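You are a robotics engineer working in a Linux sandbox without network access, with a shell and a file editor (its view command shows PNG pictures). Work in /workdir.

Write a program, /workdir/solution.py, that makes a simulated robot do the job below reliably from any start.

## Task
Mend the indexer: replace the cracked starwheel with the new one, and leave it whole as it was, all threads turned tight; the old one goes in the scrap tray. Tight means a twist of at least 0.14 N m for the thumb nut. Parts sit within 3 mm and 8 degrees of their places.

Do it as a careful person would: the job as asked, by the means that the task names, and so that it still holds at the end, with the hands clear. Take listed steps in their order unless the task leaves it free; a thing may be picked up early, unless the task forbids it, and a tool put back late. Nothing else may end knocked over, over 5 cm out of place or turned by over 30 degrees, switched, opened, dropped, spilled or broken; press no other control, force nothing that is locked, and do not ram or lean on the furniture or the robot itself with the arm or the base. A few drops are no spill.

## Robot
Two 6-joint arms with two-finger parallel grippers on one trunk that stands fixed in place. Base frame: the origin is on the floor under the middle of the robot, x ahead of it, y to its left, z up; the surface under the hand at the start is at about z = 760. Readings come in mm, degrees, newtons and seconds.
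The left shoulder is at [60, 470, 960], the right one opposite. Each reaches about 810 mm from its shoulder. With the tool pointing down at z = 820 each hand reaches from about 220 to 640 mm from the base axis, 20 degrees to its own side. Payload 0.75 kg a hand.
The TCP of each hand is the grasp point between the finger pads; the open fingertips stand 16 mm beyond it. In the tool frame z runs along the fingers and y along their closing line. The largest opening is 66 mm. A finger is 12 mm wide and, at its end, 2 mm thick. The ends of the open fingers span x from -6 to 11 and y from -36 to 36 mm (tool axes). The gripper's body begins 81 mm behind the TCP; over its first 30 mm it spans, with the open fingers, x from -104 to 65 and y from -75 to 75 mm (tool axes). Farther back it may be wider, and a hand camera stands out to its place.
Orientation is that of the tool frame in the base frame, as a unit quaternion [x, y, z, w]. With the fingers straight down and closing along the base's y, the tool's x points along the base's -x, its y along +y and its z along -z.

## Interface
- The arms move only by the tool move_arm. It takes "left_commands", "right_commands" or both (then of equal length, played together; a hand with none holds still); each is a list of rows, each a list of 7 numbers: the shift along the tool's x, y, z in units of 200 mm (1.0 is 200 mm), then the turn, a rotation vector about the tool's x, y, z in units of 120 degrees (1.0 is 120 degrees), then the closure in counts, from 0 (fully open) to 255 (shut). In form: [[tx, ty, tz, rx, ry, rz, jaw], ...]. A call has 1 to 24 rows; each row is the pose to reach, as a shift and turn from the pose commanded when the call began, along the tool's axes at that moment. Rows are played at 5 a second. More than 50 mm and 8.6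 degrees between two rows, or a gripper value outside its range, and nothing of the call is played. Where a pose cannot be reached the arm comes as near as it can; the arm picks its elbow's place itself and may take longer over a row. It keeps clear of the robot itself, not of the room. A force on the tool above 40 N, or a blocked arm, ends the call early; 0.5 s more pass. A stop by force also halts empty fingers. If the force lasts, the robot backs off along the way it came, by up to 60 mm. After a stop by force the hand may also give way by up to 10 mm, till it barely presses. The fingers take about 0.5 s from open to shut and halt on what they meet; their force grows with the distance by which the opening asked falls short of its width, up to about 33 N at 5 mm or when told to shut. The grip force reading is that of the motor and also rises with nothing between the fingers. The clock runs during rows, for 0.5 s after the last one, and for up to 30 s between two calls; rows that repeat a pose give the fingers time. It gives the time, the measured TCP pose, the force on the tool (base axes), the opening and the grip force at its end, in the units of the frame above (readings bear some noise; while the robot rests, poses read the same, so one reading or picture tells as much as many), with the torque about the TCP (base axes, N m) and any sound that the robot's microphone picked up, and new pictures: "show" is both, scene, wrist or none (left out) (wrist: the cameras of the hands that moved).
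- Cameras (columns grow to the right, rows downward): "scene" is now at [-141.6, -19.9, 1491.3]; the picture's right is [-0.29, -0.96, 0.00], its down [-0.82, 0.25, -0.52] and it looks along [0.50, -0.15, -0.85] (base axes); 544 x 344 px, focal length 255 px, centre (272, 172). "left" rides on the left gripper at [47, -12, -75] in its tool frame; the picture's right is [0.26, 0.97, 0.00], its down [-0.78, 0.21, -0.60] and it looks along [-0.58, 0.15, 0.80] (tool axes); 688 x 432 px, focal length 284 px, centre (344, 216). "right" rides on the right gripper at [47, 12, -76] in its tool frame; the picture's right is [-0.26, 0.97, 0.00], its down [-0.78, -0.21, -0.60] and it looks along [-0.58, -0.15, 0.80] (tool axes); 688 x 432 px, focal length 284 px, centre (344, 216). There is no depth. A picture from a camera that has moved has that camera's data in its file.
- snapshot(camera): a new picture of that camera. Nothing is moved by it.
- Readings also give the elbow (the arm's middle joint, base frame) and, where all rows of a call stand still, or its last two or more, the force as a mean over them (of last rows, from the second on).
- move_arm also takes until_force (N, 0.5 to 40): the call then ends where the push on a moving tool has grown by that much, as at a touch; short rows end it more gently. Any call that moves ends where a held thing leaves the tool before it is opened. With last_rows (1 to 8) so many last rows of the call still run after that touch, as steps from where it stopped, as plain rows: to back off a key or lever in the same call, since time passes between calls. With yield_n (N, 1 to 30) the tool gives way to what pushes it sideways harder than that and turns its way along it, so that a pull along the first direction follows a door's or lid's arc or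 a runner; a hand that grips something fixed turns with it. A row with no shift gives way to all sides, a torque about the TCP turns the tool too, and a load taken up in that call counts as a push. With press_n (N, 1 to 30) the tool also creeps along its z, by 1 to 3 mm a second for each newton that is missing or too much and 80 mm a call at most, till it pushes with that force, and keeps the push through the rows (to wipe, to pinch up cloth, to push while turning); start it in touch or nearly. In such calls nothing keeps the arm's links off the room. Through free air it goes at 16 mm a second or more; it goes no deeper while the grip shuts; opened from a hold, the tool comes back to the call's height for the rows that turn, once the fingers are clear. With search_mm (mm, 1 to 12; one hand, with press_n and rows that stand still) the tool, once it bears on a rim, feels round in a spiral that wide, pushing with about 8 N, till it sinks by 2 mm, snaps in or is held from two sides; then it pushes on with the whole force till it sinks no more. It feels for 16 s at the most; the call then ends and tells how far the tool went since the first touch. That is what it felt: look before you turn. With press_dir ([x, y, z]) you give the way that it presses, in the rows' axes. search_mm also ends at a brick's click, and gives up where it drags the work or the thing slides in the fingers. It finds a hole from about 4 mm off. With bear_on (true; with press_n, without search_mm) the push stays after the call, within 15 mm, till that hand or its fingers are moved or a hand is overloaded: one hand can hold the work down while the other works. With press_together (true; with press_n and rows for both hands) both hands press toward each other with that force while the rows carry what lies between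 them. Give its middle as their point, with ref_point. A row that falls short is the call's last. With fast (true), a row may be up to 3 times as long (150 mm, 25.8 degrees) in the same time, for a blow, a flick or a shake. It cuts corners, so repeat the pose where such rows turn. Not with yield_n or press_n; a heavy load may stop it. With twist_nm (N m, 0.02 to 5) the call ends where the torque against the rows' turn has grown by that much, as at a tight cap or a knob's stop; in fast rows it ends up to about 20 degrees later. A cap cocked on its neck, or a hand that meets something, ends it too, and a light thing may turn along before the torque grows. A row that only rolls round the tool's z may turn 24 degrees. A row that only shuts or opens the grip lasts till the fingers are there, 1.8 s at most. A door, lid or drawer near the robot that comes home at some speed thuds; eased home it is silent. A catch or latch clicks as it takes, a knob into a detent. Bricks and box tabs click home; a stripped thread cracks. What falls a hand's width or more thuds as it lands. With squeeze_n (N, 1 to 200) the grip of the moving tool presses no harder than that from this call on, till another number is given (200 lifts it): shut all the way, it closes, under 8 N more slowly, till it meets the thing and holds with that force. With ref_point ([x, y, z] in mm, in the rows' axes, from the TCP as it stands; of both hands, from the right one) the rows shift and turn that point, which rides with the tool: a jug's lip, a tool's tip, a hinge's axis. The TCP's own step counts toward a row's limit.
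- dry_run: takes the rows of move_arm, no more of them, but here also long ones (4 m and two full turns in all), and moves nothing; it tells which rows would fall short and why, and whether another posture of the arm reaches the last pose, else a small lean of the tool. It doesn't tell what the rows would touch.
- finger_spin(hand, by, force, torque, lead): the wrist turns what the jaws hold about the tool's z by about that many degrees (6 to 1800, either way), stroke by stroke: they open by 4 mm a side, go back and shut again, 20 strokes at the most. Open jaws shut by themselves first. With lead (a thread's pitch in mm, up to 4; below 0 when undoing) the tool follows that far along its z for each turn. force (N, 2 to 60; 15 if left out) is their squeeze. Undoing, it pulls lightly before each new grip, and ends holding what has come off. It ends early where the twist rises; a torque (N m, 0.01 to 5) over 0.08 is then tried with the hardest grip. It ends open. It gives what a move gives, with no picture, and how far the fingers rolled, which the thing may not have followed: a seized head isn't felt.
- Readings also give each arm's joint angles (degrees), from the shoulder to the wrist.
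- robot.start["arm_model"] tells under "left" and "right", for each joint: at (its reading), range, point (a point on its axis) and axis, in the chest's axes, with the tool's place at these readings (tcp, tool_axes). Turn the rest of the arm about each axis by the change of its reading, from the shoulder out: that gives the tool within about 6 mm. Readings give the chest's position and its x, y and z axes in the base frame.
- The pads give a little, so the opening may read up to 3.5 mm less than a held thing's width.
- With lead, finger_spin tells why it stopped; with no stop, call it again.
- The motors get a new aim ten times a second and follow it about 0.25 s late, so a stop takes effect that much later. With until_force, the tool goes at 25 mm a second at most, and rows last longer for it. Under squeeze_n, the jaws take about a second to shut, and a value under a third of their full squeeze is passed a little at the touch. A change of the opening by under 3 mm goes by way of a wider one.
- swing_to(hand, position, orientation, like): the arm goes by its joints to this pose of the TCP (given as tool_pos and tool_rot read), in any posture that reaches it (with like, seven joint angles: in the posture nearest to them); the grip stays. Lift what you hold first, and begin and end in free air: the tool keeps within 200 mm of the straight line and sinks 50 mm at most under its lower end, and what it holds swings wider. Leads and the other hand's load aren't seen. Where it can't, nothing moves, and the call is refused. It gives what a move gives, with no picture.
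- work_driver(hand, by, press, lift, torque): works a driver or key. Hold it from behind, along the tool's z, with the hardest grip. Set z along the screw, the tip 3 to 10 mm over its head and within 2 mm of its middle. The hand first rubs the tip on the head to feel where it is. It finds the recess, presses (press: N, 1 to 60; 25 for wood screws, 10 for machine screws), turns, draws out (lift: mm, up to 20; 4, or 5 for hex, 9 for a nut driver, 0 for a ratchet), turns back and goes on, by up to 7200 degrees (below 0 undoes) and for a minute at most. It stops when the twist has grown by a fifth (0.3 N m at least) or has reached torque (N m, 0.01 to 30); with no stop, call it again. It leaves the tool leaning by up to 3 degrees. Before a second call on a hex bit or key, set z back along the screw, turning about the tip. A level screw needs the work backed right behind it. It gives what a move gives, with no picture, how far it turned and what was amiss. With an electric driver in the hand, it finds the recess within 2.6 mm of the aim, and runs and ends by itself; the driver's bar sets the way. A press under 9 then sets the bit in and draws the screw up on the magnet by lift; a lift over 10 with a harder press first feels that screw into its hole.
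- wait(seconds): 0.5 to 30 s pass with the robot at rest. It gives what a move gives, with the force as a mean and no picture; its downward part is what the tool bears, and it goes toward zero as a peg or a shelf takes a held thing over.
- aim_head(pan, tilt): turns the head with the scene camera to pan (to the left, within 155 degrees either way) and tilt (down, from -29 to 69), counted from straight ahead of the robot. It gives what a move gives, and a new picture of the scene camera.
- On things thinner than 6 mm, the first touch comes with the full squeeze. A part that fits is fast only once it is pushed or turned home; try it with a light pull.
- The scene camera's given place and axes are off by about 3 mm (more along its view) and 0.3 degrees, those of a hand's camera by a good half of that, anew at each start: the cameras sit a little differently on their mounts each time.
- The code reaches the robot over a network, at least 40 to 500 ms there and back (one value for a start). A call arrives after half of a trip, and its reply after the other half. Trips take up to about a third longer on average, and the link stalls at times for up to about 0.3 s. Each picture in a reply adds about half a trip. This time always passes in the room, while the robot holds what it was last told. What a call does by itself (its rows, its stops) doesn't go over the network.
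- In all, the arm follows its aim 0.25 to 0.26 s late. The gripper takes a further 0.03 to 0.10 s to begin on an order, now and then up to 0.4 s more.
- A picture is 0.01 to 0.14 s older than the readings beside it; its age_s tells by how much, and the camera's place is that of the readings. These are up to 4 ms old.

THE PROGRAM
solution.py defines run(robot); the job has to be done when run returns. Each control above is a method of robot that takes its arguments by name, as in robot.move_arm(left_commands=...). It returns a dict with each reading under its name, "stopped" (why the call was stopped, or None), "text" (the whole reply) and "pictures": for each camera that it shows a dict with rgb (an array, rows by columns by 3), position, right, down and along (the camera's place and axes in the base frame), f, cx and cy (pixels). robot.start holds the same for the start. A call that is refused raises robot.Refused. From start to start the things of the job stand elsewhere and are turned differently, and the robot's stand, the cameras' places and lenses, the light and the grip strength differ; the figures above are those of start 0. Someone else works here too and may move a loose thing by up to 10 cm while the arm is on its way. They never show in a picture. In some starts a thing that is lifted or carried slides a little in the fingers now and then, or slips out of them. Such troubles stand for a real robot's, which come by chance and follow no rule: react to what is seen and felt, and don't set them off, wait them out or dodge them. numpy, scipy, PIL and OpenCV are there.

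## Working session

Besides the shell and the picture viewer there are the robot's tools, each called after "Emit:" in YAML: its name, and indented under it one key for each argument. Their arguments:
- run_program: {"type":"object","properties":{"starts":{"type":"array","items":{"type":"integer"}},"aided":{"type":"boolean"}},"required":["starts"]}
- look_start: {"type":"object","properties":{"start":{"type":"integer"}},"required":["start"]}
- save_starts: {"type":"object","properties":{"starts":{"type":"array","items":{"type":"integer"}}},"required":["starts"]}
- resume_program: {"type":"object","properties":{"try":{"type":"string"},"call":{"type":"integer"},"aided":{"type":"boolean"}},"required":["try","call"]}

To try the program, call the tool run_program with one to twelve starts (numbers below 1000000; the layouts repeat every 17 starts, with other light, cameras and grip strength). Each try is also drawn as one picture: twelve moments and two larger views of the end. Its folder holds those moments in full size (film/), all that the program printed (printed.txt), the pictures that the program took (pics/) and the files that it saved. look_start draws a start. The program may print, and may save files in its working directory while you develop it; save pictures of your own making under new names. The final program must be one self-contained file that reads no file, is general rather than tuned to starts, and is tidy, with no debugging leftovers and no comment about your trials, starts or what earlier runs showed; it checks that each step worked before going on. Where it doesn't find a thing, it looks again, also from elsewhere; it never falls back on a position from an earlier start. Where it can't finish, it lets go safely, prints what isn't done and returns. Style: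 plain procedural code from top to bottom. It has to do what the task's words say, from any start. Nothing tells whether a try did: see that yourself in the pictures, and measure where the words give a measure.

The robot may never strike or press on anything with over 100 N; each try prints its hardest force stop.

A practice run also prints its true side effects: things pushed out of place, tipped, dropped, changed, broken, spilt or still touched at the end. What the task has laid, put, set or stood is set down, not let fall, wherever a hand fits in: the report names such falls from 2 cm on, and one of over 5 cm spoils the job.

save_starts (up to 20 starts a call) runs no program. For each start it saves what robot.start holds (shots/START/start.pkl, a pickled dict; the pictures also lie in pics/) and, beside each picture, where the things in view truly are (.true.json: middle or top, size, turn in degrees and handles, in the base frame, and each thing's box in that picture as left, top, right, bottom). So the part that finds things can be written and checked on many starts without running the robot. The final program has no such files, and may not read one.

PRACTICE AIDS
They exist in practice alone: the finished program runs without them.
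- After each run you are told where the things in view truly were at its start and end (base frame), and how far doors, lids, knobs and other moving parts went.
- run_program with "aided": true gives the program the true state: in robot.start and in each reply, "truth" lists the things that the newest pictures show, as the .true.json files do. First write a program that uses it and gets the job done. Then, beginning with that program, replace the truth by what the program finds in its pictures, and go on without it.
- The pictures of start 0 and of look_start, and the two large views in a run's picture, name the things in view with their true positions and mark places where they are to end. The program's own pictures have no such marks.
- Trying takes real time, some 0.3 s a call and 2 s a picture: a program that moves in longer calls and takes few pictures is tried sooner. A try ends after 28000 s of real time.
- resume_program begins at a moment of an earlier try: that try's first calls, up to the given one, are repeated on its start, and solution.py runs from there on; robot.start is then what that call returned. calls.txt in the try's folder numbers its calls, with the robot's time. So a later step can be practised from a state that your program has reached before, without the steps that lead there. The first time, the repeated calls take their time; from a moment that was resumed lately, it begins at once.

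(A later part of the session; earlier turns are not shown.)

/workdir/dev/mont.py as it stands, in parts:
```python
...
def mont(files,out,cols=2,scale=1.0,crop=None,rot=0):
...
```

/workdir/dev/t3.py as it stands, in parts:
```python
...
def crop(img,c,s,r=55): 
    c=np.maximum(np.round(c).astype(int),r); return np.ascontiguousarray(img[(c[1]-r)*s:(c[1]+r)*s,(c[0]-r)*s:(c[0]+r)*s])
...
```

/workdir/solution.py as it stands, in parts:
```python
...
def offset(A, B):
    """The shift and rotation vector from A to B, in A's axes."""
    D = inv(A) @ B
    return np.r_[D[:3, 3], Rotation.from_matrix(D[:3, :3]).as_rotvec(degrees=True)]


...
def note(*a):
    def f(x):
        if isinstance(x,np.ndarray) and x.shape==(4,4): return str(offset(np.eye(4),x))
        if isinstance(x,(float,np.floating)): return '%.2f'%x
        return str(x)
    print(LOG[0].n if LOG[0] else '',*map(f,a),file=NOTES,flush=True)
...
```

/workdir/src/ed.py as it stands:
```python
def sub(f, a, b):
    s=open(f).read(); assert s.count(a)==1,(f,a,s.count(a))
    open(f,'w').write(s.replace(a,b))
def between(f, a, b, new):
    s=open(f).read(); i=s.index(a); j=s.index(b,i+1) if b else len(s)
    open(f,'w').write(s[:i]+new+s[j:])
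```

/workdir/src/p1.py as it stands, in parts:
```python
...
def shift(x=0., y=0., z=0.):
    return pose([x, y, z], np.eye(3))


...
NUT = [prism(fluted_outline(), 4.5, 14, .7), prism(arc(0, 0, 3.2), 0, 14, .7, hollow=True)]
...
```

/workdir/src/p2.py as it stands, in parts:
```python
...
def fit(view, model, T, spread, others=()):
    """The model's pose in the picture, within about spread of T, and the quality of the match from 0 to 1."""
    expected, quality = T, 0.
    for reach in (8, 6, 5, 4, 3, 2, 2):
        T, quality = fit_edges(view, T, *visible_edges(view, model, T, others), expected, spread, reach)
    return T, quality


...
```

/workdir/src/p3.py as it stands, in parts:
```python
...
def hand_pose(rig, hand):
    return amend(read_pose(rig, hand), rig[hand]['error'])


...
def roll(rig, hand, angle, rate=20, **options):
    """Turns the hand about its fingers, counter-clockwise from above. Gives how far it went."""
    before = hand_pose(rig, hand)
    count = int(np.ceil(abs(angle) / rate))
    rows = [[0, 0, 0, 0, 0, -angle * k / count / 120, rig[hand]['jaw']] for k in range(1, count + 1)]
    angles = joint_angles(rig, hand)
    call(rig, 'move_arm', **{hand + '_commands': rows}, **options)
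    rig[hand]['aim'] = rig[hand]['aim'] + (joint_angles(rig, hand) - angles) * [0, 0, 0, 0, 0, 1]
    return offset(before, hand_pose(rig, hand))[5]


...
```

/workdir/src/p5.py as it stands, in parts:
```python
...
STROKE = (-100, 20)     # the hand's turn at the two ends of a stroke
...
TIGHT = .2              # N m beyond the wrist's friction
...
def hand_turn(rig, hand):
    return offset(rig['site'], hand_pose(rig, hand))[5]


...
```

```bash
cd /workdir; cat src/p5*.py; cat src/x_dev.py
```

```text
# ---------------------------------------------------------------- work at the post

NUT_LOOSE = 70          # the nut's height where it leaves its thread, whose pitch is 1 mm
STROKE = (-100, 20)     # the hand's turn at the two ends of a stroke
PUSH = (0, 1.3, .3)     # how far the arm's first three joints aim ahead for a light push down
TIGHT = .2              # N m beyond the wrist's friction


def level(rig, hand):
    """The height of the held part's underside over the table."""
    return part_pose(rig, hand)[2, 3] - TABLE_Z


def hand_turn(rig, hand):
    return offset(rig['site'], hand_pose(rig, hand))[5]


def off_axis(rig, hand):
    return rig['site'][:2, 3] - part_pose(rig, hand)[:2, 3]


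def along_post(rig, hand, height, step=2.5):
    """Moves the held part up or down the post, toward this height."""
    way = shift(*off_axis(rig, hand), height - level(rig, hand))
    move(rig, hand, way @ hand_pose(rig, hand), step, touching=True)


def wiggle(rig, hand, radius, swing):
    """Feels round the post's axis in a spiral with the wrist, while shoulder and elbow push down."""
    angles, centre = joint_angles(rig, hand), off_axis(rig, hand)
    sway = inv(forward(rig[hand], angles)[1][:2, 3:5])
    aims = []
    for k in range(1, 25):
        size, a = min(1, k / 14, (24 - k) / 2), k * np.pi / 4
        aims.append(angles + np.r_[PUSH, sway @ (centre + size * radius * np.array([np.cos(a), np.sin(a)])),
                                   size * swing * np.sin(k * np.pi / 6)])
    play(rig, hand, aims)


def past(rig, hand, ledge):
    """Whether the held part is round the post and below this ledge."""
    note('level', ledge, offset(rig['site'], part_pose(rig, hand)), rig['now'][hand + '_contact_force'], truth(rig, rig[hand]['holds']))
    return level(rig, hand) < ledge - 3 and norm(off_axis(rig, hand)) < 4


def pass_ledge(rig, hand, ledge, radius, swing):
    """Lowers the held part past an edge on which it may catch, pushing and wiggling by turns."""
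    for attempt in range(4):
        if attempt % 2:
            wiggle(rig, hand, radius, swing)
        else:
            along_post(rig, hand, ledge - 5.5)
        if not holding(rig, hand) or past(rig, hand, ledge):
            return holding(rig, hand)
    return False


def lift_clear(rig, hand):
    """Draws the held part up until it is clear of the post."""
    for _ in range(10):
        if not holding(rig, hand) or level(rig, hand) > STUD_TOP + 6:
            break
        along_post(rig, hand, min(level(rig, hand) + 18, STUD_TOP + 14), 5)
        note('lift', offset(rig['site'], part_pose(rig, hand)), rig['now'][hand + '_contact_force'], truth(rig, rig[hand]['holds']))
    else:
        name = rig[hand]['holds']
        let_go(rig, hand)
        raise RuntimeError(f'the {name} is stuck on the post')
    if holding(rig, hand):
        track(rig, hand)
    return holding(rig, hand)


def grasp_on_post(rig, hand, name, height, angle):
    """Takes hold of a part that sits on the post at this height."""
    thing = THINGS[name]
    set_jaws(rig, hand, thing['width'] + 15)
    settle(rig, hand, rig['site'] @ shift(z=height + thing['grip'] + 14) @ turn(angle), 2, 10)
    track(rig, hand)
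    return grasp(rig, hand, name, rig['site'] @ shift(z=height) @ turn(angle))


def grip_anew(rig, hand, height, angle):
    """Opens round the nut, turns back to this angle and shuts again."""
    set_jaws(rig, hand, THINGS['thumb nut']['width'] + 15)
    rig[hand]['holds'] = None
    roll(rig, hand, angle - hand_turn(rig, hand))
    if grasp(rig, hand, 'thumb nut', rig['site'] @ shift(z=height) @ turn(angle)):
        return True
    return any(grasp_on_post(rig, hand, 'thumb nut', height, angle) for _ in range(2))


def comes_off(rig, hand):
    """Tries the nut with a light pull."""
    start = level(rig, hand)
    for rise in (8, 14):
        along_post(rig, hand, start + rise, 4)
        note('pull', rise, level(rig, hand) - start, rig['now'][hand + '_contact_force'], truth(rig, 'thumb nut'))
        if level(rig, hand) < start + rise - 5:
            along_post(rig, hand, start)
            return False
    return True


def unscrew(rig, hand, height):
    """Turns the held nut, stroke by stroke, until it comes off."""
    for stroke in range(36):
        roll(rig, hand, STROKE[1] - STROKE[0], 20 if stroke else 8)
        height = min(height + 1 / 3, NUT_LOOSE)
        note('undo', stroke, opening(rig, hand), rig['now'][hand + '_wrist_torque'], truth(rig, 'thumb nut'))
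        if height > NUT_LOOSE - .5 and comes_off(rig, hand):
            return True
        if not grip_anew(rig, hand, height, STROKE[0]):
            break
    let_go(rig, hand)
    return False


def take_from_post(rig, hand, name, T):
    """Takes the topmost part off the post."""
    _, _, height, _, _, angle = offset(rig['site'], T)
    if name in rig['on_post']:
        height = THINGS[name]['seat'] if abs(height - THINGS[name]['seat']) < 2.5 else height
    if not grasp_on_post(rig, hand, name, height, STROKE[0] if name == 'thumb nut' else angle):
        return False
    if name == 'thumb nut' and not unscrew(rig, hand, height):
        return False
    rig['on_post'] = [other for other in rig['on_post'] if other != name]
    rig['places'][name] = rig['site']
    return lift_clear(rig, hand)


def slide_on(rig, hand):
    """Puts the held part over the post and lowers it as far as it goes."""
    arm, name = rig[hand], rig[hand]['holds']
    if not carry(rig, hand, rig['site'], STUD_TOP + 12):
        return False
    for attempt in range(4):
        if attempt:
            settle(rig, hand, rig['site'] @ shift(z=STUD_TOP + 6) @ inv(arm['hold']), .8, 6)
        if not holding(rig, hand):
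            return False
        track(rig, hand)
        note('aim', offset(rig['site'], part_pose(rig, hand)), truth(rig, name))
        if not arm['square']:
            set_down(rig, hand, free_spot(rig, name, [hand]))
            return False
        if attempt and apart(rig['site'], part_pose(rig, hand)) < 1.2:
            break
    for ledge, radius, swing in ((STUD_TOP, 3.5, 0), (63.5, 3.5, 0), (38.8, 1.5, 5)):
        if ledge > THINGS[name]['seat'] and not pass_ledge(rig, hand, ledge, radius, swing):
            lift_clear(rig, hand)
            return False
    along_post(rig, hand, (NUT_LOOSE if name == 'thumb nut' else THINGS[name]['seat']) - 4)
    if name == 'thumb nut' and holding(rig, hand):
        roll(rig, hand, STROKE[0] - hand_turn(rig, hand), 10)
    note('seat', offset(rig['site'], part_pose(rig, hand)), rig['now'][hand + '_contact_force'], truth(rig, name))
    if holding(rig, hand) and past(rig, hand, STUD_TOP):
        return True
    lift_clear(rig, hand)
    return False


def twist(rig, hand):
    return rig['now'][hand + '_wrist_torque'][2]


def tighten(rig, hand, friction):
    """Turns on, a degree at a time, until the nut has borne the twist that counts as tight."""
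    for _ in range(10):
        roll(rig, hand, -1)
        note('tighten', twist(rig, hand), friction, truth(rig, 'thumb nut'))
        if twist(rig, hand) - friction > TIGHT:
            return True
    return False


def screw_down(rig, hand):
    """Turns the held nut onto its thread and on, stroke by stroke, until it is tight."""
    seat, height = THINGS['thumb nut']['seat'], NUT_LOOSE
    friction = [twist(rig, hand)]
    for stroke in range(36):
        height = max(height - 1 / 3, seat)
        if not grip_anew(rig, hand, height, STROKE[1]):
            return False
        if stroke < 2:
            along_post(rig, hand, level(rig, hand) - 3)
        gone = roll(rig, hand, STROKE[0] - STROKE[1], 20 if height > seat + 1.2 else 5, twist_nm=TIGHT)
        note('do up', stroke, gone, rig['now'][hand + '_wrist_torque'], truth(rig, 'thumb nut'))
        if not rig['now']['stopped'] and twist(rig, hand) < np.median(friction) + TIGHT / 2:
            friction.append(twist(rig, hand))
        elif tighten(rig, hand, np.median(friction)):
            return True
    return False


# ---------------------------------------------------------------- the job

def take(rig, hand, name):
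    """One attempt to get a part into this hand, from the post or from where it lies."""
    withdraw(rig, HANDS[hand == 'left'])
    if not rig[hand]['error'].any():
        sight_indexer(rig, hand)
    if name in rig['on_post'] or apart(rig['places'][name], rig['site']) < 25:
        T = sight_on_post(rig, hand, name)
        if T is not None:
            return take_from_post(rig, hand, name, T)
        if name in rig['on_post']:
            sight_indexer(rig, hand)
            return False
    T = locate(rig, hand, name)
    return T is not None and in_reach(rig, hand, T) and pick(rig, hand, name, T)


def fetch(rig, hand, name):
    """Gets a part into this hand. Where it is out of reach, the other hand passes it on by way of the table."""
    for _ in range(8):
        if holding(rig, hand):
            return
        place = rig['site'] if name in rig['on_post'] else rig['places'][name]
        taker = next((h for h in HANDS if holding(rig, h)), None)
        if taker is None:
            taker = hand if in_reach(rig, hand, place) else nearest_hand(rig, place)
            take(rig, taker, name)
        if taker != hand and holding(rig, taker):
            set_down(rig, taker, free_spot(rig, name, HANDS))
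    if not holding(rig, hand):
        raise RuntimeError(f'the {name} could not be picked up')


def put_aside(rig, name):
    hand = nearest_hand(rig, rig['site'])
    fetch(rig, hand, name)
    if not set_down(rig, hand, free_spot(rig, name, [hand])):
        return False
    return sight(rig, hand, name, rig['places'][name]) is not None


def scrap(rig, name):
    hand = nearest_hand(rig, rig['places']['scrap tray'])
    fetch(rig, hand, name)
    if not carry(rig, hand, facing(shift(-5, -95) @ rig['places']['scrap tray'], 0), 60):
        return False
    tray = sight(rig, hand, 'scrap tray', rig['places']['scrap tray'])
    if tray is None:
        survey(rig, 'scrap tray', overviews(rig))
        return False
    if not set_down(rig, hand, facing(on_table(tray), 0, 90) @ shift(z=TRAY_FLOOR)):
        return False
    T = locate(rig, hand, name)
    return T is not None and apart(tray, T) < 25 and lean(T) < 6


def fit_on(rig, name):
    hand = nearest_hand(rig, rig['site'])
    fetch(rig, hand, name)
    if not slide_on(rig, hand):
        return False
    fast = name != 'thumb nut' or screw_down(rig, hand)
    let_go(rig, hand)
    T = sight_on_post(rig, hand, name)
    if not fast or T is None:
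        return False
    miss = offset(rig['site'] @ shift(z=THINGS[name]['seat']), T)
    if norm(miss[:2]) > 2.5 or miss[2] > 2 or name == 'new wheel' and abs(miss[5]) > 6:
        return False
    rig['on_post'].append(name)
    del rig['places'][name]
    return True


STEPS = [(put_aside, 'thumb nut', 'taking off the thumb nut'),
         (put_aside, 'collar', 'taking off the collar'),
         (scrap, 'old wheel', 'putting the cracked starwheel in the scrap tray'),
         (fit_on, 'new wheel', 'fitting the new starwheel'),
         (fit_on, 'collar', 'fitting the collar'),
         (fit_on, 'thumb nut', 'screwing the thumb nut tight')]


def survey_all(rig):
    view = survey_indexer(rig)
    for name in ('scrap tray', 'new wheel'):
        if not survey(rig, name, [view]) and not survey(rig, name, overviews(rig)):
            raise RuntimeError(f'the {name} is nowhere to be seen')


def clear_hands(rig):
    """Sets down whatever is still held and takes both hands away."""
    for hand in HANDS:
        if holding(rig, hand):
            set_down(rig, hand, free_spot(rig, rig[hand]['holds'], [hand]))
        withdraw(rig, hand)


def run(robot):
    rig, left = set_up(robot), list(STEPS)
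    try:
        survey_all(rig)
        for step, name, words in STEPS:
            if not any(step(rig, name) for _ in range(5)):
                raise RuntimeError(f'{words} keeps failing')
            left.pop(0)
            checkpoint(rig, words)
    except (RuntimeError, robot.Refused) as trouble:
        print(f'Stopped: {trouble}. Not done: {", ".join(words for _, _, words in left)}.')
    try:
        clear_hands(rig)
    except robot.Refused as trouble:
        print(f'The hands could not be taken clear: {trouble}')
    if not left:
        print('The indexer is mended and the cracked starwheel is in the scrap tray.')


import pickle, os, sys
np.set_printoptions(precision=1,suppress=True,linewidth=200)
TN={'thumb nut':'thumb nut','collar':'thrust collar','old wheel':'cracked starwheel','new wheel':'new starwheel'}
def truth(rig,name):
    for t in rig['now'].get('truth',[]):
        if t['name']==TN.get(name,name) and 'size' in t and 'centre' in t: return (t['centre'][0],t['centre'][1],t['foot_top_z'][0]-760,t['yaw'],t['tilt'])
    return ''
class Logged:
    def __init__(s,robot,n=0): s.robot=robot; s.log=[]; s.start=robot.start; s.Refused=robot.Refused; s.n=n
    def __getattr__(s,name):
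        if name.startswith('__'): raise AttributeError(name)
        def f(**kw):
            r=getattr(s.robot,name)(**kw); s.log.append((name,kw,r)); s.n+=1
            if r.get('stopped'): note('STOP',r['stopped'])
            if r.get('sound'): note('SOUND',r['sound']); print('SOUND',s.n,r['sound'])
            return r
        return f
def checkpoint(rig,tag):
    n=rig['robot'].n
    pickle.dump({k:v for k,v in rig.items() if k!='robot'},open(f'ck{n}.pkl','wb')); note('CHECKPOINT',tag,n,rig['now']['time'])
def restore(robot,run,n):
    rig=pickle.load(open(f'/workdir/runs/{run}/ck{n}.pkl','rb')); rig['robot']=robot; robot.n=n
    return rig
VERBOSE=False
def traced(f):
    def g(rig,hand,*a,**k):
        e=f(rig,hand,*a,**k)
        if VERBOSE or norm(e[:3])>8 and not k.get('touching'): note('     ',f.__name__,hand[0],hand_pose(rig,hand)[:3,3],e,rig['now'][hand+'_contact_force'],opening(rig,hand))
        return e
    return g
move=traced(move); trim=traced(trim)
LOG=[None]
class Lazy:
    f=None
    def write(s,t):
        s.f=s.f or open('notes.txt','w'); s.f.write(t)
    def flush(s): s.f and s.f.flush()
NOTES=Lazy()
def note(*a):
    def f(x):
        if isinstance(x,np.ndarray) and x.shape==(4,4): return str(offset(np.eye(4),x))
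        if isinstance(x,(float,np.floating)): return '%.2f'%x
        return str(x)
    print(LOG[0].n if LOG[0] else '',*map(f,a),file=NOTES,flush=True)
main=run
def run(robot):
    L=LOG[0]=Logged(robot)
    try: main(L)
    finally: pickle.dump((robot.start,L.log),open('log.pkl','wb'))
```

```bash
cd /workdir; ls src; cat src/build.sh; ls dev runs
```

```text
build.sh
ed.py
p1.py
p2.py
p3.py
p4.py
p5.py
x1.py
x2.py
x3.py
x4.py
x5.py
x6.py
x7.py
x_common.py
x_dev.py
x_lib.py
#!/bin/bash
# ./build.sh [extra.py]: development build;  ./build.sh final: the deliverable
cd /workdir/src
join() { for f in p1 p2 p3 p4; do python3 -c "import sys;print(open('$f.py').read().rstrip()+'\n\n')"; done; cat p5.py; }
if [ "$1" = final ]; then join | grep -vE '^\s*(note|checkpoint)\(' > ../solution.py
else { join; cat x_dev.py; [ -n "$1" ] && cat "$@"; } > ../solution.py; fi
python3 -c "exec(open('../solution.py').read())"; wc -l ../solution.py
dev:
an1.py
an2.py
an3.py
an4.py
an5.py
an6.py
ba0.py
build_exp.sh
calfing.py
calgeo.py
col.py
ctl.py
e1.py
e2.py
e3.py
ev.py
fing.py
fits0.pkl
h1.py
h2.py
jt.py
jt2.py
kin.py
mont.py
nutfit.py
nutfit2.py
nutfit3.py
ov.py
plot.py
sm.py
spots.py
t1.py
t2.py
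t3.py
trk.py
v1.py
v2.py
zoom.py

runs:
002_start0
003_start0
004_start0
004_start15
004_start5
004_start6
005_start0
006_start0
007_start0
008_start0
009_start0
011_start0
012_start0
013_start0
014_start0
015_start1
016_start4
016_start6
017_start4
018_start4
019_start1
019_start15
019_start4
020_start10
020_start11
020_start12
020_start13
020_start14
020_start16
020_start17
020_start2
020_start3
020_start7
020_start8
020_start9
021_start17
021_start19
021_start22
021_start23
021_start26
021_start28
022_start100
022_start101
022_start102
022_start103
022_start104
022_start105
022_start106
022_start107
022_start108
022_start109
022_start110
022_start111
023_start110
```

```bash
cd /workdir/src; python3 - <<'E'
from ed import sub
sub('p5.py',"""        gone = roll(rig, hand, STROKE[0] - STROKE[1], 20 if height > seat + 1.2 else 5, twist_nm=TIGHT)
        note('do up', stroke, gone, rig""","""        roll(rig, hand, STROKE[0] - STROKE[1], 20 if height > seat + 1.2 else 5, twist_nm=TIGHT)
        note('do up', stroke, hand_turn(rig, hand), rig""")
sub('p3.py','''    """Turns the hand about its fingers, counter-clockwise from above. Gives how far it went."""
    before = hand_pose(rig, hand)
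''','''    """Turns the hand about its fingers, counter-clockwise from above."""
''')
sub('p3.py','''    return offset(before, hand_pose(rig, hand))[5]
''','')
E
grep -n "roll(" p*.py; grep -n "do up" ../dev/*.py; ./build.sh final; awk 'length>120{print FILENAME": "FNR": "length}' ../solution.py; python3 -m pyflakes ../solution.py 2>&1 | head
```

```text
p2.py:73:    for corner in s['corners'][front != np.roll(front, 1)]:
p3.py:144:def roll(rig, hand, angle, rate=20, **options):
p5.py:87:    roll(rig, hand, angle - hand_turn(rig, hand))
p5.py:108:        roll(rig, hand, STROKE[1] - STROKE[0], 20 if stroke else 8)
p5.py:156:        roll(rig, hand, STROKE[0] - hand_turn(rig, hand), 10)
p5.py:171:        roll(rig, hand, -1)
p5.py:188:        roll(rig, hand, STROKE[0] - STROKE[1], 20 if height > seat + 1.2 else 5, twist_nm=TIGHT)
1180 ../solution.py
../solution.py: 140: 121
../solution.py: 212: 121
../solution.py: 333: 121
../solution.py: 875: 122
python3.13: No module named pyflakes
```

```bash
cd /workdir/src; for n in 140 212 333 875; do sed -n ${n}p ../solution.py; done
```

```text
    'thumb nut': dict(model=NUT, colour='yellow', radius=12.5, height=14, period=360 / 14, seat=64, grip=20, width=23.5),
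            i = ((probes[near][:, :2] - s['origin']) * 4 + .5).astype(int).clip(0, np.array(s['inside'].shape[::-1]) - 1)
    return max((fit(view, model, T, spread, others) for _, T in found[:3]), key=lambda f: f[1], default=(guesses[0], 0.))
    return min((rig['site'] @ shift(x, y) for x in np.arange(radius - 180, -85 - radius, 5) for y in range(-250, 251, 5)),
```

```bash
cd /workdir/src; python3 - <<'E'
from ed import sub
sub('p1.py',"""    'thumb nut': dict(model=NUT, colour='yellow', radius=12.5, height=14, period=360 / 14, seat=64, grip=20, width=23.5),""",
"""    'thumb nut': dict(model=NUT, colour='yellow', radius=12.5, height=14, period=25.71, seat=64, grip=20, width=23.5),""")
sub('p2.py',"""            i = ((probes[near][:, :2] - s['origin']) * 4 + .5).astype(int).clip(0, np.array(s['inside'].shape[::-1]) - 1)
""","""            i = ((probes[near][:, :2] - s['origin']) * 4 + .5).astype(int)
            i = i.clip(0, np.array(s['inside'].shape[::-1]) - 1)
""")
sub('p2.py',"""    return max((fit(view, model, T, spread, others) for _, T in found[:3]), key=lambda f: f[1], default=(guesses[0], 0.))
""","""    fits = [fit(view, model, T, spread, others) for _, T in found[:3]]
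    return max(fits, key=lambda f: f[1], default=(guesses[0], 0.))
""")
sub('p4.py',"""    return min((rig['site'] @ shift(x, y) for x in np.arange(radius - 180, -85 - radius, 5) for y in range(-250, 251, 5)),
               key=cost)
""","""    spots = [rig['site'] @ shift(x, y) for x in np.arange(radius - 180, -85 - radius, 5) for y in range(-250, 251, 5)]
    return min(spots, key=cost)
""")
E
./build.sh final; awk 'length>120{print FILENAME": "FNR": "length}' ../solution.py
python3 - <<'E'
import ast,re
src=open('/workdir/solution.py').read()
t=ast.parse(src)
names=[n.name for n in t.body if isinstance(n,ast.FunctionDef)]+[x.id for n in t.body if isinstance(n,ast.Assign) for x in n.targets if isinstance(x,ast.Name)]
for n in names:
    if len(re.findall(r'\b'+n+r'\b',src))<2: print('unused',n)
for f in t.body:
    if isinstance(f,ast.FunctionDef):
        st={x.id for x in ast.walk(f) if isinstance(x,ast.Name) and isinstance(x.ctx,ast.Store)}|{a.arg for a in f.args.args}
        ld={x.id for x in ast.walk(f) if isinstance(x,ast.Name) and isinstance(x.ctx,ast.Load)}
        if st-ld-{'_'}: print(f.name,st-ld)
print([w for w in ('note','truth','open(','pickle') if w in src])
E
cp ../solution.py ../dev/final_a.py
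```

```text
1182 ../solution.py
unused run
[]
```

Emit:
run_program:
  starts: [204,205,206,207,208,209,210,211,212,213,214,219]

```text
start 204: the program ran to its end; ended at 628 s after 410 calls; force stops 0; side effects: none; picture: runs/024_start204/film.png
truly, at the start (base frame, mm): new starwheel middle [362.0, -214.0, 770.0], turned 16.0 degrees; thrust collar middle [410.0, 12.0, 817.0], turned -90.0 degrees; thumb nut middle [410.0, 12.0, 831.0], turned -90.0 degrees; cracked starwheel middle [410.0, 12.0, 801.0], turned -90.0 degrees; scrap tray top [320.0, 170.0, 764.0], turned -90.0 degrees; driver disc middle [412.0, -45.0, 794.0], turned to 0.0 degrees (shut 0.0, open 360.0); scrap tray middle [320.0, 170.0, 771.0], turned -90.0 degrees; indexer leaflet middle [501.0, 325.0, 893.0], turned -90.0 degrees
truly, at the end (base frame, mm): new starwheel middle [410.0, 12.0, 801.0], turned -1.0 degrees; thrust collar middle [410.0, 12.0, 817.0], turned -91.0 degrees; thumb nut middle [410.0, 12.0, 831.0], turned 11.0 degrees; cracked starwheel middle [326.0, 156.0, 774.0], turned -90.0 degrees; scrap tray top [320.0, 170.0, 764.0], turned -90.0 degrees; scrap tray middle [320.0, 170.0, 771.0], turned -90.0 degrees; indexer leaflet middle [501.0, 325.0, 893.0], turned -90.0 degrees; driver disc middle [412.0, -45.0, 794.0], turned to 0.1 degrees (shut 0.0, open 360.0)
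truly, parts that move: driver disc turns from 0 (shut) to 360 (open) degrees: 0 at the start, 0 to 0.1 on the way, 0.1 at the end
The indexer is mended and the cracked starwheel is in the scrap tray.

start 205: the program ran to its end; ended at 573 s after 414 calls; force stops 0; side effects: none; picture: runs/024_start205/film.png
truly, at the start (base frame, mm): new starwheel middle [378.0, -336.0, 770.0], turned -124.0 degrees; thrust collar middle [410.0, -38.0, 817.0], turned -90.0 degrees; thumb nut middle [410.0, -38.0, 831.0], turned -90.0 degrees; cracked starwheel middle [410.0, -38.0, 801.0], turned -90.0 degrees; scrap tray top [320.0, 120.0, 764.0], turned -90.0 degrees; scrap tray middle [320.0, 120.0, 771.0], turned -90.0 degrees; driver disc middle [412.0, -95.0, 794.0], turned to 0.0 degrees (shut 0.0, open 360.0); indexer leaflet middle [494.0, 272.0, 893.0], turned -89.0 degrees; model carrier middle [671.0, 302.0, 805.0], turned -91.0 degrees
truly, at the end (base frame, mm): new starwheel middle [410.0, -38.0, 801.0], turned -90.0 degrees; thrust collar middle [410.0, -38.0, 817.0], turned -90.0 degrees; thumb nut middle [410.0, -38.0, 831.0], turned -15.0 degrees; cracked starwheel middle [329.0, 117.0, 774.0], turned -94.0 degrees; scrap tray top [320.0, 120.0, 764.0], turned -90.0 degrees; indexer leaflet middle [494.0, 272.0, 893.0], turned -89.0 degrees; scrap tray middle [320.0, 120.0, 771.0], turned -90.0 degrees; driver disc middle [412.0, -95.0, 794.0], turned to -0.0 degrees (shut 0.0, open 360.0)
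truly, parts that move: driver disc turns from 0 (shut) to 360 (open) degrees: 0 at the start, 0 to 0 on the way, -0 at the end
The indexer is mended and the cracked starwheel is in the scrap tray.

start 206: the program ran to its end; ended at 715 s after 437 calls; force stops 0; side effects: none; picture: runs/024_start206/film.png
truly, at the start (base frame, mm): new starwheel middle [397.0, -158.0, 770.0], turned -174.0 degrees; thrust collar middle [410.0, 12.0, 817.0], turned -90.0 degrees; thumb nut middle [410.0, 12.0, 831.0], turned -90.0 degrees; cracked starwheel middle [410.0, 12.0, 801.0], turned -90.0 degrees; scrap tray top [320.0, 170.0, 764.0], turned -90.0 degrees; driver disc middle [412.0, -45.0, 794.0], turned to 0.0 degrees (shut 0.0, open 360.0); scrap tray middle [320.0, 170.0, 771.0], turned -90.0 degrees; indexer leaflet middle [493.0, 330.0, 893.0], turned -90.0 degrees
truly, at the end (base frame, mm): new starwheel middle [410.0, 12.0, 801.0], turned -179.0 degrees; thrust collar middle [410.0, 12.0, 817.0], turned -93.0 degrees; thumb nut middle [410.0, 12.0, 831.0], turned -112.0 degrees; cracked starwheel middle [326.0, 166.0, 774.0], turned -90.0 degrees; scrap tray top [320.0, 170.0, 764.0], turned -90.0 degrees; scrap tray middle [320.0, 170.0, 771.0], turned -90.0 degrees; indexer leaflet middle [493.0, 330.0, 893.0], turned -90.0 degrees; driver disc middle [412.0, -45.0, 794.0], turned to -0.1 degrees (shut 0.0, open 360.0)
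truly, parts that move: driver disc turns from 0 (shut) to 360 (open) degrees: 0 at the start, -0.1 to 0 on the way, -0.1 at the end
The indexer is mended and the cracked starwheel is in the scrap tray.

start 207: the program ran to its end; ended at 732 s after 410 calls; force stops 0; side effects: none; picture: runs/024_start207/film.png
truly, at the start (base frame, mm): new starwheel middle [324.0, -274.0, 770.0], turned -46.0 degrees; thrust collar middle [410.0, -38.0, 817.0], turned -90.0 degrees; thumb nut middle [410.0, -38.0, 831.0], turned -90.0 degrees; cracked starwheel middle [410.0, -38.0, 801.0], turned -90.0 degrees; scrap tray top [320.0, 120.0, 764.0], turned -90.0 degrees; scrap tray middle [320.0, 120.0, 771.0], turned -90.0 degrees; indexer leaflet middle [494.0, 266.0, 893.0], turned -91.0 degrees; driver disc middle [412.0, -95.0, 794.0], turned to 0.0 degrees (shut 0.0, open 360.0); model carrier middle [671.0, 302.0, 805.0], turned -91.0 degrees
truly, at the end (base frame, mm): new starwheel middle [410.0, -38.0, 801.0], turned 0.0 degrees; thumb nut middle [410.0, -38.0, 831.0], turned 12.0 degrees; cracked starwheel middle [329.0, 117.0, 774.0], turned -89.0 degrees; scrap tray top [320.0, 120.0, 764.0], turned -90.0 degrees; indexer leaflet middle [494.0, 266.0, 893.0], turned -91.0 degrees; scrap tray middle [320.0, 120.0, 771.0], turned -90.0 degrees; driver disc middle [412.0, -95.0, 794.0], turned to -0.5 degrees (shut 0.0, open 360.0)
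truly, parts that move: driver disc turns from 0 (shut) to 360 (open) degrees: 0 at the start, -0.5 to 0 on the way, -0.5 at the end
The indexer is mended and the cracked starwheel is in the scrap tray.

start 208: the program ran to its end; ended at 695 s after 483 calls; force stops 0; side effects: none; picture: runs/024_start208/film.png
truly, at the start (base frame, mm): new starwheel middle [480.0, -241.0, 770.0], turned -161.0 degrees; thrust collar middle [460.0, -38.0, 817.0], turned -90.0 degrees; thumb nut middle [460.0, -38.0, 831.0], turned -90.0 degrees; cracked starwheel middle [460.0, -38.0, 801.0], turned -90.0 degrees; scrap tray top [370.0, 120.0, 764.0], turned -90.0 degrees; scrap tray middle [370.0, 120.0, 771.0], turned -90.0 degrees; driver disc middle [462.0, -95.0, 794.0], turned to 0.0 degrees (shut 0.0, open 360.0); indexer leaflet middle [545.0, 297.0, 893.0], turned -91.0 degrees
truly, at the end (base frame, mm): new starwheel middle [460.0, -38.0, 801.0], turned -91.0 degrees; thrust collar middle [460.0, -38.0, 817.0], turned -91.0 degrees; thumb nut middle [460.0, -38.0, 831.0], turned 12.0 degrees; cracked starwheel middle [370.0, 121.0, 774.0], turned -91.0 degrees; scrap tray top [370.0, 119.0, 764.0], turned -90.0 degrees; indexer leaflet middle [545.0, 297.0, 893.0], turned -91.0 degrees; scrap tray middle [370.0, 119.0, 771.0], turned -90.0 degrees; driver disc middle [462.0, -95.0, 794.0], turned to -7.2 degrees (shut 0.0, open 360.0)
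truly, parts that move: driver disc turns from 0 (shut) to 360 (open) degrees: 0 at the start, -7.9 to 0 on the way, -7.2 at the end
The indexer is mended and the cracked starwheel is in the scrap tray.

start 209: the program ran to its end; ended at 1002 s after 515 calls; force stops 0; side effects: none; picture: runs/024_start209/film.png
truly, at the start (base frame, mm): new starwheel middle [332.0, -176.0, 770.0], turned 133.0 degrees; thrust collar middle [410.0, 62.0, 817.0], turned -90.0 degrees; thumb nut middle [410.0, 62.0, 831.0], turned -90.0 degrees; cracked starwheel middle [410.0, 62.0, 801.0], turned -90.0 degrees; scrap tray top [320.0, 220.0, 764.0], turned -90.0 degrees; indexer leaflet middle [499.0, 359.0, 893.0], turned -90.0 degrees; driver disc middle [412.0, 5.0, 794.0], turned to 0.0 degrees (shut 0.0, open 360.0); scrap tray middle [320.0, 220.0, 771.0], turned -90.0 degrees
truly, at the end (base frame, mm): new starwheel middle [410.0, 62.0, 801.0], turned -179.0 degrees; thrust collar middle [410.0, 62.0, 817.0], turned -82.0 degrees; thumb nut middle [410.0, 62.0, 831.0], turned -137.0 degrees; cracked starwheel middle [322.0, 212.0, 774.0], turned -90.0 degrees; scrap tray top [320.0, 220.0, 764.0], turned -90.0 degrees; scrap tray middle [320.0, 220.0, 771.0], turned -90.0 degrees; indexer leaflet middle [499.0, 359.0, 893.0], turned -90.0 degrees; driver disc middle [412.0, 5.0, 794.0], turned to -0.8 degrees (shut 0.0, open 360.0)
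truly, parts that move: driver disc turns from 0 (shut) to 360 (open) degrees: 0 at the start, -0.8 to 0 on the way, -0.8 at the end
The indexer is mended and the cracked starwheel is in the scrap tray.

start 210: the program ran to its end; ended at 653 s after 386 calls; force stops 0; side effects: none; picture: runs/024_start210/film.png
truly, at the start (base frame, mm): new starwheel middle [438.0, -118.0, 770.0], turned -16.0 degrees; thrust collar middle [410.0, 112.0, 817.0], turned -90.0 degrees; thumb nut middle [410.0, 112.0, 831.0], turned -90.0 degrees; cracked starwheel middle [410.0, 112.0, 801.0], turned -90.0 degrees; scrap tray top [320.0, 270.0, 764.0], turned -90.0 degrees; driver disc middle [412.0, 55.0, 794.0], turned to 0.0 degrees (shut 0.0, open 360.0); scrap tray middle [320.0, 270.0, 771.0], turned -90.0 degrees; indexer leaflet middle [497.0, 426.0, 893.0], turned -89.0 degrees
truly, at the end (base frame, mm): new starwheel middle [410.0, 112.0, 801.0], turned 0.0 degrees; thrust collar middle [410.0, 112.0, 817.0], turned -90.0 degrees; thumb nut middle [410.0, 112.0, 831.0], turned -118.0 degrees; cracked starwheel middle [321.0, 268.0, 774.0], turned -90.0 degrees; scrap tray top [320.0, 270.0, 764.0], turned -90.0 degrees; scrap tray middle [320.0, 270.0, 771.0], turned -90.0 degrees; indexer leaflet middle [497.0, 426.0, 893.0], turned -89.0 degrees; driver disc middle [412.0, 55.0, 794.0], turned to -0.1 degrees (shut 0.0, open 360.0)
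truly, parts that move: driver disc turns from 0 (shut) to 360 (open) degrees: 0 at the start, -0.1 to 0 on the way, -0.1 at the end
The indexer is mended and the cracked starwheel is in the scrap tray.

start 211: the program ran to its end; ended at 645 s after 403 calls; force stops 0; side effects: none; picture: runs/024_start211/film.png
truly, at the start (base frame, mm): new starwheel middle [409.0, -275.0, 770.0], turned -67.0 degrees; thrust collar middle [410.0, -38.0, 817.0], turned -90.0 degrees; thumb nut middle [410.0, -38.0, 831.0], turned -90.0 degrees; cracked starwheel middle [410.0, -38.0, 801.0], turned -90.0 degrees; scrap tray top [320.0, 120.0, 764.0], turned -90.0 degrees; scrap tray middle [320.0, 120.0, 771.0], turned -90.0 degrees; indexer leaflet middle [501.0, 275.0, 893.0], turned -90.0 degrees; driver disc middle [412.0, -95.0, 794.0], turned to 0.0 degrees (shut 0.0, open 360.0)
truly, at the end (base frame, mm): new starwheel middle [410.0, -38.0, 801.0], turned -1.0 degrees; thumb nut middle [410.0, -38.0, 831.0], turned -11.0 degrees; cracked starwheel middle [325.0, 112.0, 774.0], turned -90.0 degrees; scrap tray top [320.0, 120.0, 764.0], turned -90.0 degrees; indexer leaflet middle [501.0, 275.0, 893.0], turned -90.0 degrees; scrap tray middle [320.0, 120.0, 771.0], turned -90.0 degrees; driver disc middle [412.0, -95.0, 794.0], turned to 1.2 degrees (shut 0.0, open 360.0)
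truly, parts that move: driver disc turns from 0 (shut) to 360 (open) degrees: 0 at the start, 0 to 1.2 on the way, 1.2 at the end
The indexer is mended and the cracked starwheel is in the scrap tray.

start 212: the program ran to its end; ended at 656 s after 456 calls; force stops 0; side effects: none; picture: runs/024_start212/film.png
truly, at the start (base frame, mm): new starwheel middle [422.0, -256.0, 770.0], turned 113.0 degrees; thumb nut middle [460.0, -38.0, 831.0], turned -90.0 degrees; cracked starwheel middle [460.0, -38.0, 801.0], turned -90.0 degrees; scrap tray top [370.0, 120.0, 764.0], turned -90.0 degrees; scrap tray middle [370.0, 120.0, 771.0], turned -90.0 degrees; driver disc middle [462.0, -95.0, 794.0], turned to 0.0 degrees (shut 0.0, open 360.0); indexer leaflet middle [545.0, 270.0, 893.0], turned -89.0 degrees
truly, at the end (base frame, mm): new starwheel middle [460.0, -38.0, 801.0], turned 180.0 degrees; thumb nut middle [460.0, -38.0, 831.0], turned 68.0 degrees; cracked starwheel middle [380.0, 117.0, 774.0], turned -90.0 degrees; scrap tray top [370.0, 120.0, 764.0], turned -90.0 degrees; scrap tray middle [370.0, 120.0, 771.0], turned -90.0 degrees; indexer leaflet middle [545.0, 270.0, 893.0], turned -89.0 degrees; driver disc middle [462.0, -95.0, 794.0], turned to 0.0 degrees (shut 0.0, open 360.0)
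truly, parts that move: driver disc turns from 0 (shut) to 360 (open) degrees: 0 at the start, 0 to 0 on the way, 0 at the end
The indexer is mended and the cracked starwheel is in the scrap tray.

start 213: the program ran to its end; ended at 682 s after 444 calls; force stops 0; side effects: none; picture: runs/024_start213/film.png
truly, at the start (base frame, mm): new starwheel middle [338.0, -243.0, 770.0], turned -55.0 degrees; thrust collar middle [410.0, 12.0, 817.0], turned -90.0 degrees; thumb nut middle [410.0, 12.0, 831.0], turned -90.0 degrees; cracked starwheel middle [410.0, 12.0, 801.0], turned -90.0 degrees; scrap tray top [320.0, 170.0, 764.0], turned -90.0 degrees; driver disc middle [412.0, -45.0, 794.0], turned to 0.0 degrees (shut 0.0, open 360.0); scrap tray middle [320.0, 170.0, 771.0], turned -90.0 degrees; indexer leaflet middle [501.0, 325.0, 893.0], turned -90.0 degrees
truly, at the end (base frame, mm): new starwheel middle [410.0, 12.0, 801.0], turned 1.0 degrees; thrust collar middle [410.0, 12.0, 817.0], turned -89.0 degrees; thumb nut middle [410.0, 12.0, 831.0], turned -113.0 degrees; cracked starwheel middle [322.0, 167.0, 774.0], turned -90.0 degrees; scrap tray top [320.0, 170.0, 764.0], turned -90.0 degrees; scrap tray middle [320.0, 170.0, 771.0], turned -90.0 degrees; indexer leaflet middle [501.0, 325.0, 893.0], turned -90.0 degrees; driver disc middle [412.0, -45.0, 794.0], turned to 0.1 degrees (shut 0.0, open 360.0)
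truly, parts that move: driver disc turns from 0 (shut) to 360 (open) degrees: 0 at the start, 0 to 0.1 on the way, 0.1 at the end
The indexer is mended and the cracked starwheel is in the scrap tray.

start 214: the program ran to its end; ended at 759 s after 431 calls; force stops 0; side effects: none; picture: runs/024_start214/film.png
truly, at the start (base frame, mm): new starwheel middle [496.0, -281.0, 770.0], turned 157.0 degrees; cracked starwheel middle [460.0, -38.0, 801.0], turned -90.0 degrees; scrap tray top [370.0, 120.0, 764.0], turned -90.0 degrees; scrap tray middle [370.0, 120.0, 771.0], turned -90.0 degrees; driver disc middle [462.0, -95.0, 794.0], turned to 0.0 degrees (shut 0.0, open 360.0); indexer leaflet middle [546.0, 289.0, 893.0], turned -89.0 degrees
truly, at the end (base frame, mm): new starwheel middle [460.0, -38.0, 801.0], turned 179.0 degrees; cracked starwheel middle [372.0, 115.0, 774.0], turned -91.0 degrees; scrap tray top [370.0, 120.0, 764.0], turned -90.0 degrees; indexer leaflet middle [546.0, 289.0, 893.0], turned -89.0 degrees; scrap tray middle [370.0, 120.0, 771.0], turned -90.0 degrees; driver disc middle [462.0, -95.0, 794.0], turned to -0.4 degrees (shut 0.0, open 360.0)
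truly, parts that move: driver disc turns from 0 (shut) to 360 (open) degrees: 0 at the start, -0.4 to 0 on the way, -0.4 at the end
The indexer is mended and the cracked starwheel is in the scrap tray.

start 219: the program ran to its end; ended at 685 s after 402 calls; force stops 0; side effects: none; picture: runs/024_start219/film.png
truly, at the start (base frame, mm): new starwheel middle [480.0, -116.0, 770.0], turned 36.0 degrees; thrust collar middle [460.0, 62.0, 817.0], turned -90.0 degrees; thumb nut middle [460.0, 62.0, 831.0], turned -90.0 degrees; cracked starwheel middle [460.0, 62.0, 801.0], turned -90.0 degrees; scrap tray top [370.0, 220.0, 764.0], turned -90.0 degrees; driver disc middle [462.0, 5.0, 794.0], turned to 0.0 degrees (shut 0.0, open 360.0); scrap tray middle [370.0, 220.0, 771.0], turned -90.0 degrees; indexer leaflet middle [551.0, 375.0, 893.0], turned -90.0 degrees
truly, at the end (base frame, mm): new starwheel middle [460.0, 62.0, 801.0], turned 90.0 degrees; thrust collar middle [460.0, 62.0, 817.0], turned -108.0 degrees; thumb nut middle [460.0, 62.0, 831.0], turned -113.0 degrees; cracked starwheel middle [367.0, 218.0, 774.0], turned -90.0 degrees; scrap tray top [370.0, 220.0, 764.0], turned -90.0 degrees; scrap tray middle [370.0, 220.0, 771.0], turned -90.0 degrees; indexer leaflet middle [551.0, 375.0, 893.0], turned -90.0 degrees; driver disc middle [462.0, 5.0, 794.0], turned to -0.5 degrees (shut 0.0, open 360.0)
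truly, parts that move: driver disc turns from 0 (shut) to 360 (open) degrees: 0 at the start, -0.5 to 0 on the way, -0.5 at the end
The indexer is mended and the cracked starwheel is in the scrap tray.
```

View /workdir/runs/024_start214/film.png

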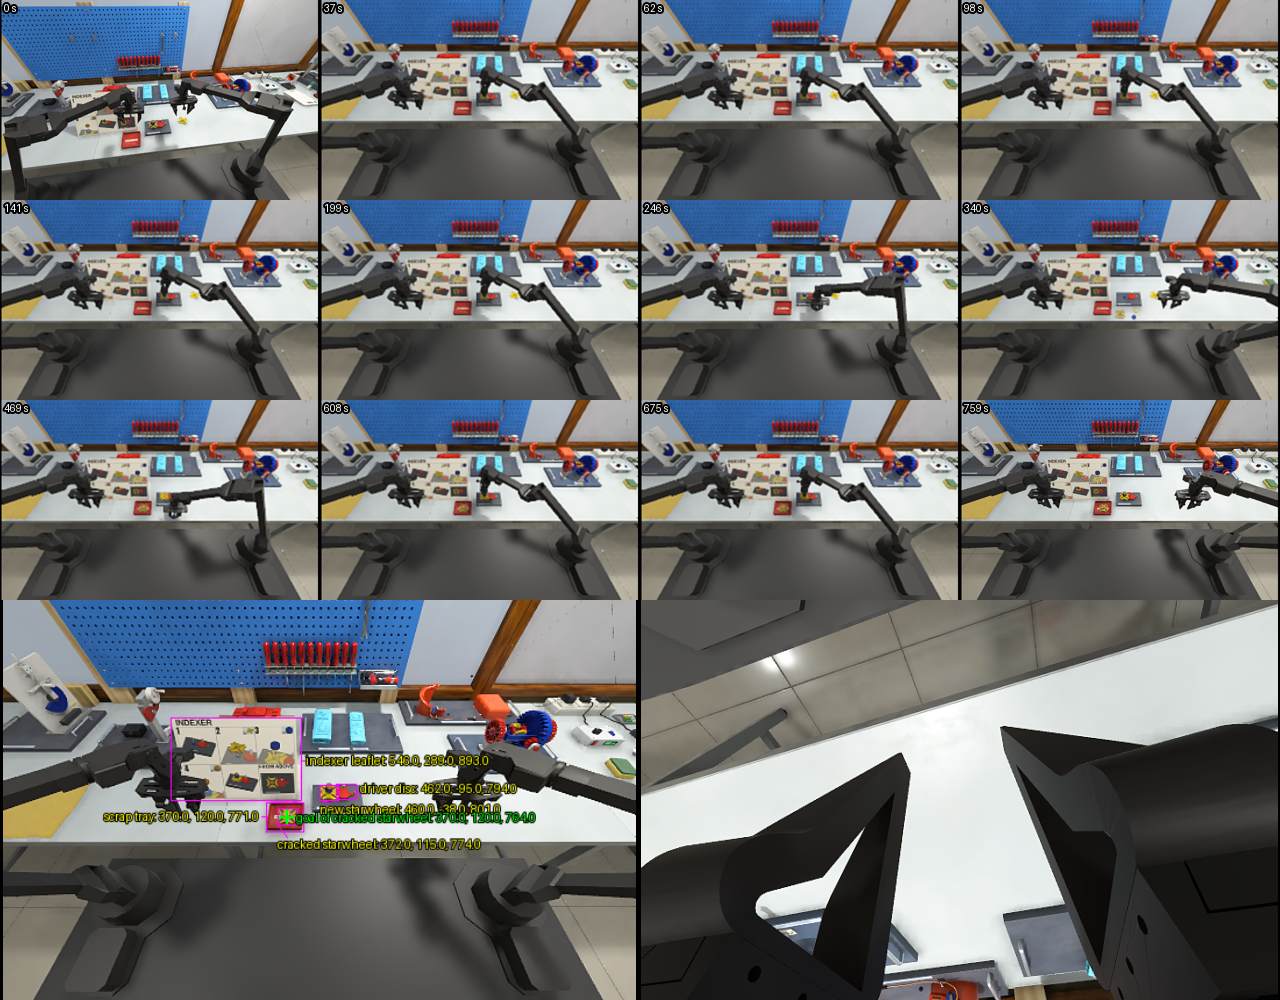

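```bash
cd /workdir/runs; ls 024_start208 024_start208/film; ls 024_start208/pics | wc -l; head -c 1500 024_start208/calls.txt; cat ../dev/mont.py
```

```text
024_start208:
calls.txt
film
film.png
pics
printed.txt
solution.py

024_start208/film:
00_0s.png
01_38s.png
02_62s.png
03_97s.png
04_124s.png
05_173s.png
06_216s.png
07_299s.png
08_371s.png
09_513s.png
10_601s.png
11_695s.png
100
1 1.4 s move_arm
2 3.0 s move_arm
3 4.6 s move_arm
4 6.2 s move_arm
5 8.2 s move_arm
6 9.8 s move_arm
7 10.9 s aim_head
8 14.2 s move_arm
9 15.8 s move_arm
10 17.4 s move_arm
11 19.0 s move_arm
12 19.1 s snapshot
13 20.7 s move_arm
14 20.8 s snapshot
15 22.4 s move_arm
16 26.4 s move_arm
17 27.4 s move_arm
18 27.5 s snapshot
19 29.0 s move_arm
20 29.8 s move_arm
21 30.9 s move_arm
22 31.9 s move_arm
23 33.3 s move_arm
24 36.9 s move_arm
25 38.3 s move_arm
26 40.2 s move_arm
27 41.6 s move_arm
28 43.4 s move_arm
29 44.7 s move_arm
30 46.7 s move_arm
31 47.7 s move_arm
32 49.1 s move_arm
33 50.9 s move_arm
34 52.3 s move_arm
35 54.0 s move_arm
36 55.2 s move_arm
37 56.6 s move_arm
38 58.4 s move_arm
39 59.8 s move_arm
40 61.6 s move_arm
41 62.6 s move_arm
42 64.0 s move_arm
43 65.8 s move_arm
44 67.2 s move_arm
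45 69.0 s move_arm
46 69.8 s move_arm
47 71.2 s move_arm
48 73.0 s move_arm
49 74.3 s move_arm
50 76.1 s move_arm
51 76.9 s move_arm
52 77.7 s move_arm
53 78.5 s move_arm
54 79.8 s move_arm
55 81.7 s move_arm
56 83.1 s move_arm
57 84.9 s move_arm
58 86.1 s move_arm
59 87.4 s move_arm
60 89.2 s move_arm
61 90.6 s move_arm
62 92.6 s move_arm
63 93.6 s move_arm
64 94.6 s move_arm
65 95.5 s move_arm
66 96.7 s move_arm
67 97.9 s move_arm
68 99.3 s move_arm
69 101.1 s move_arm
70 102.5 s move_arm
71 104.5 s move_arm
72 105.8 s move_arm
73 106.7 s move_arm
74 107.7 s move_arm
75 108.9 s move_arm
76 109.7 s move_arm
77 111.1 s move_arm
78 112.9 s move_arm
79 114.3 s move_arm
80 import sys
from PIL import Image
def mont(files,out,cols=2,scale=1.0,crop=None,rot=0):
    ims=[Image.open(f).convert('RGB') if isinstance(f,str) else Image.fromarray(f) for f in files]
    if crop: ims=[i.crop(crop) for i in ims]
    if rot: ims=[i.rotate(rot) for i in ims]
    ims=[i.resize((int(i.width*scale),int(i.height*scale)),Image.LANCZOS) for i in ims]
    w=max(i.width for i in ims);h=max(i.height for i in ims)
    W=Image.new('RGB',(w*cols,h*((len(ims)+cols-1)//cols)))
    for k,i in enumerate(ims): W.paste(i,((k%cols)*w,(k//cols)*h))
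    W.save(out)
```

```bash
cd /workdir; cat > dev/last.py <<'E'
import sys,glob,os
sys.path.insert(0,'/workdir/dev')
from PIL import Image, ImageDraw
import numpy as np
from mont import mont
ims=[]
for d in sys.argv[1:]:
    fs=sorted(f for f in glob.glob(d+'/pics/*.png') if 'scene' not in f)
    im=Image.open(fs[-1]).convert('RGB').crop((200,60,490,300)).resize((406,336),Image.LANCZOS)
    ImageDraw.Draw(im).text((4,4),os.path.basename(d),fill=(255,0,255))
    ims.append(np.array(im))
mont(ims,'/workdir/dev/last.png',cols=4)
E
ls runs/024_start208/pics | tail -4; python3 dev/last.py runs/024_*
```

```text
400_right.json
400_right.png
528_right.json
528_right.png
```

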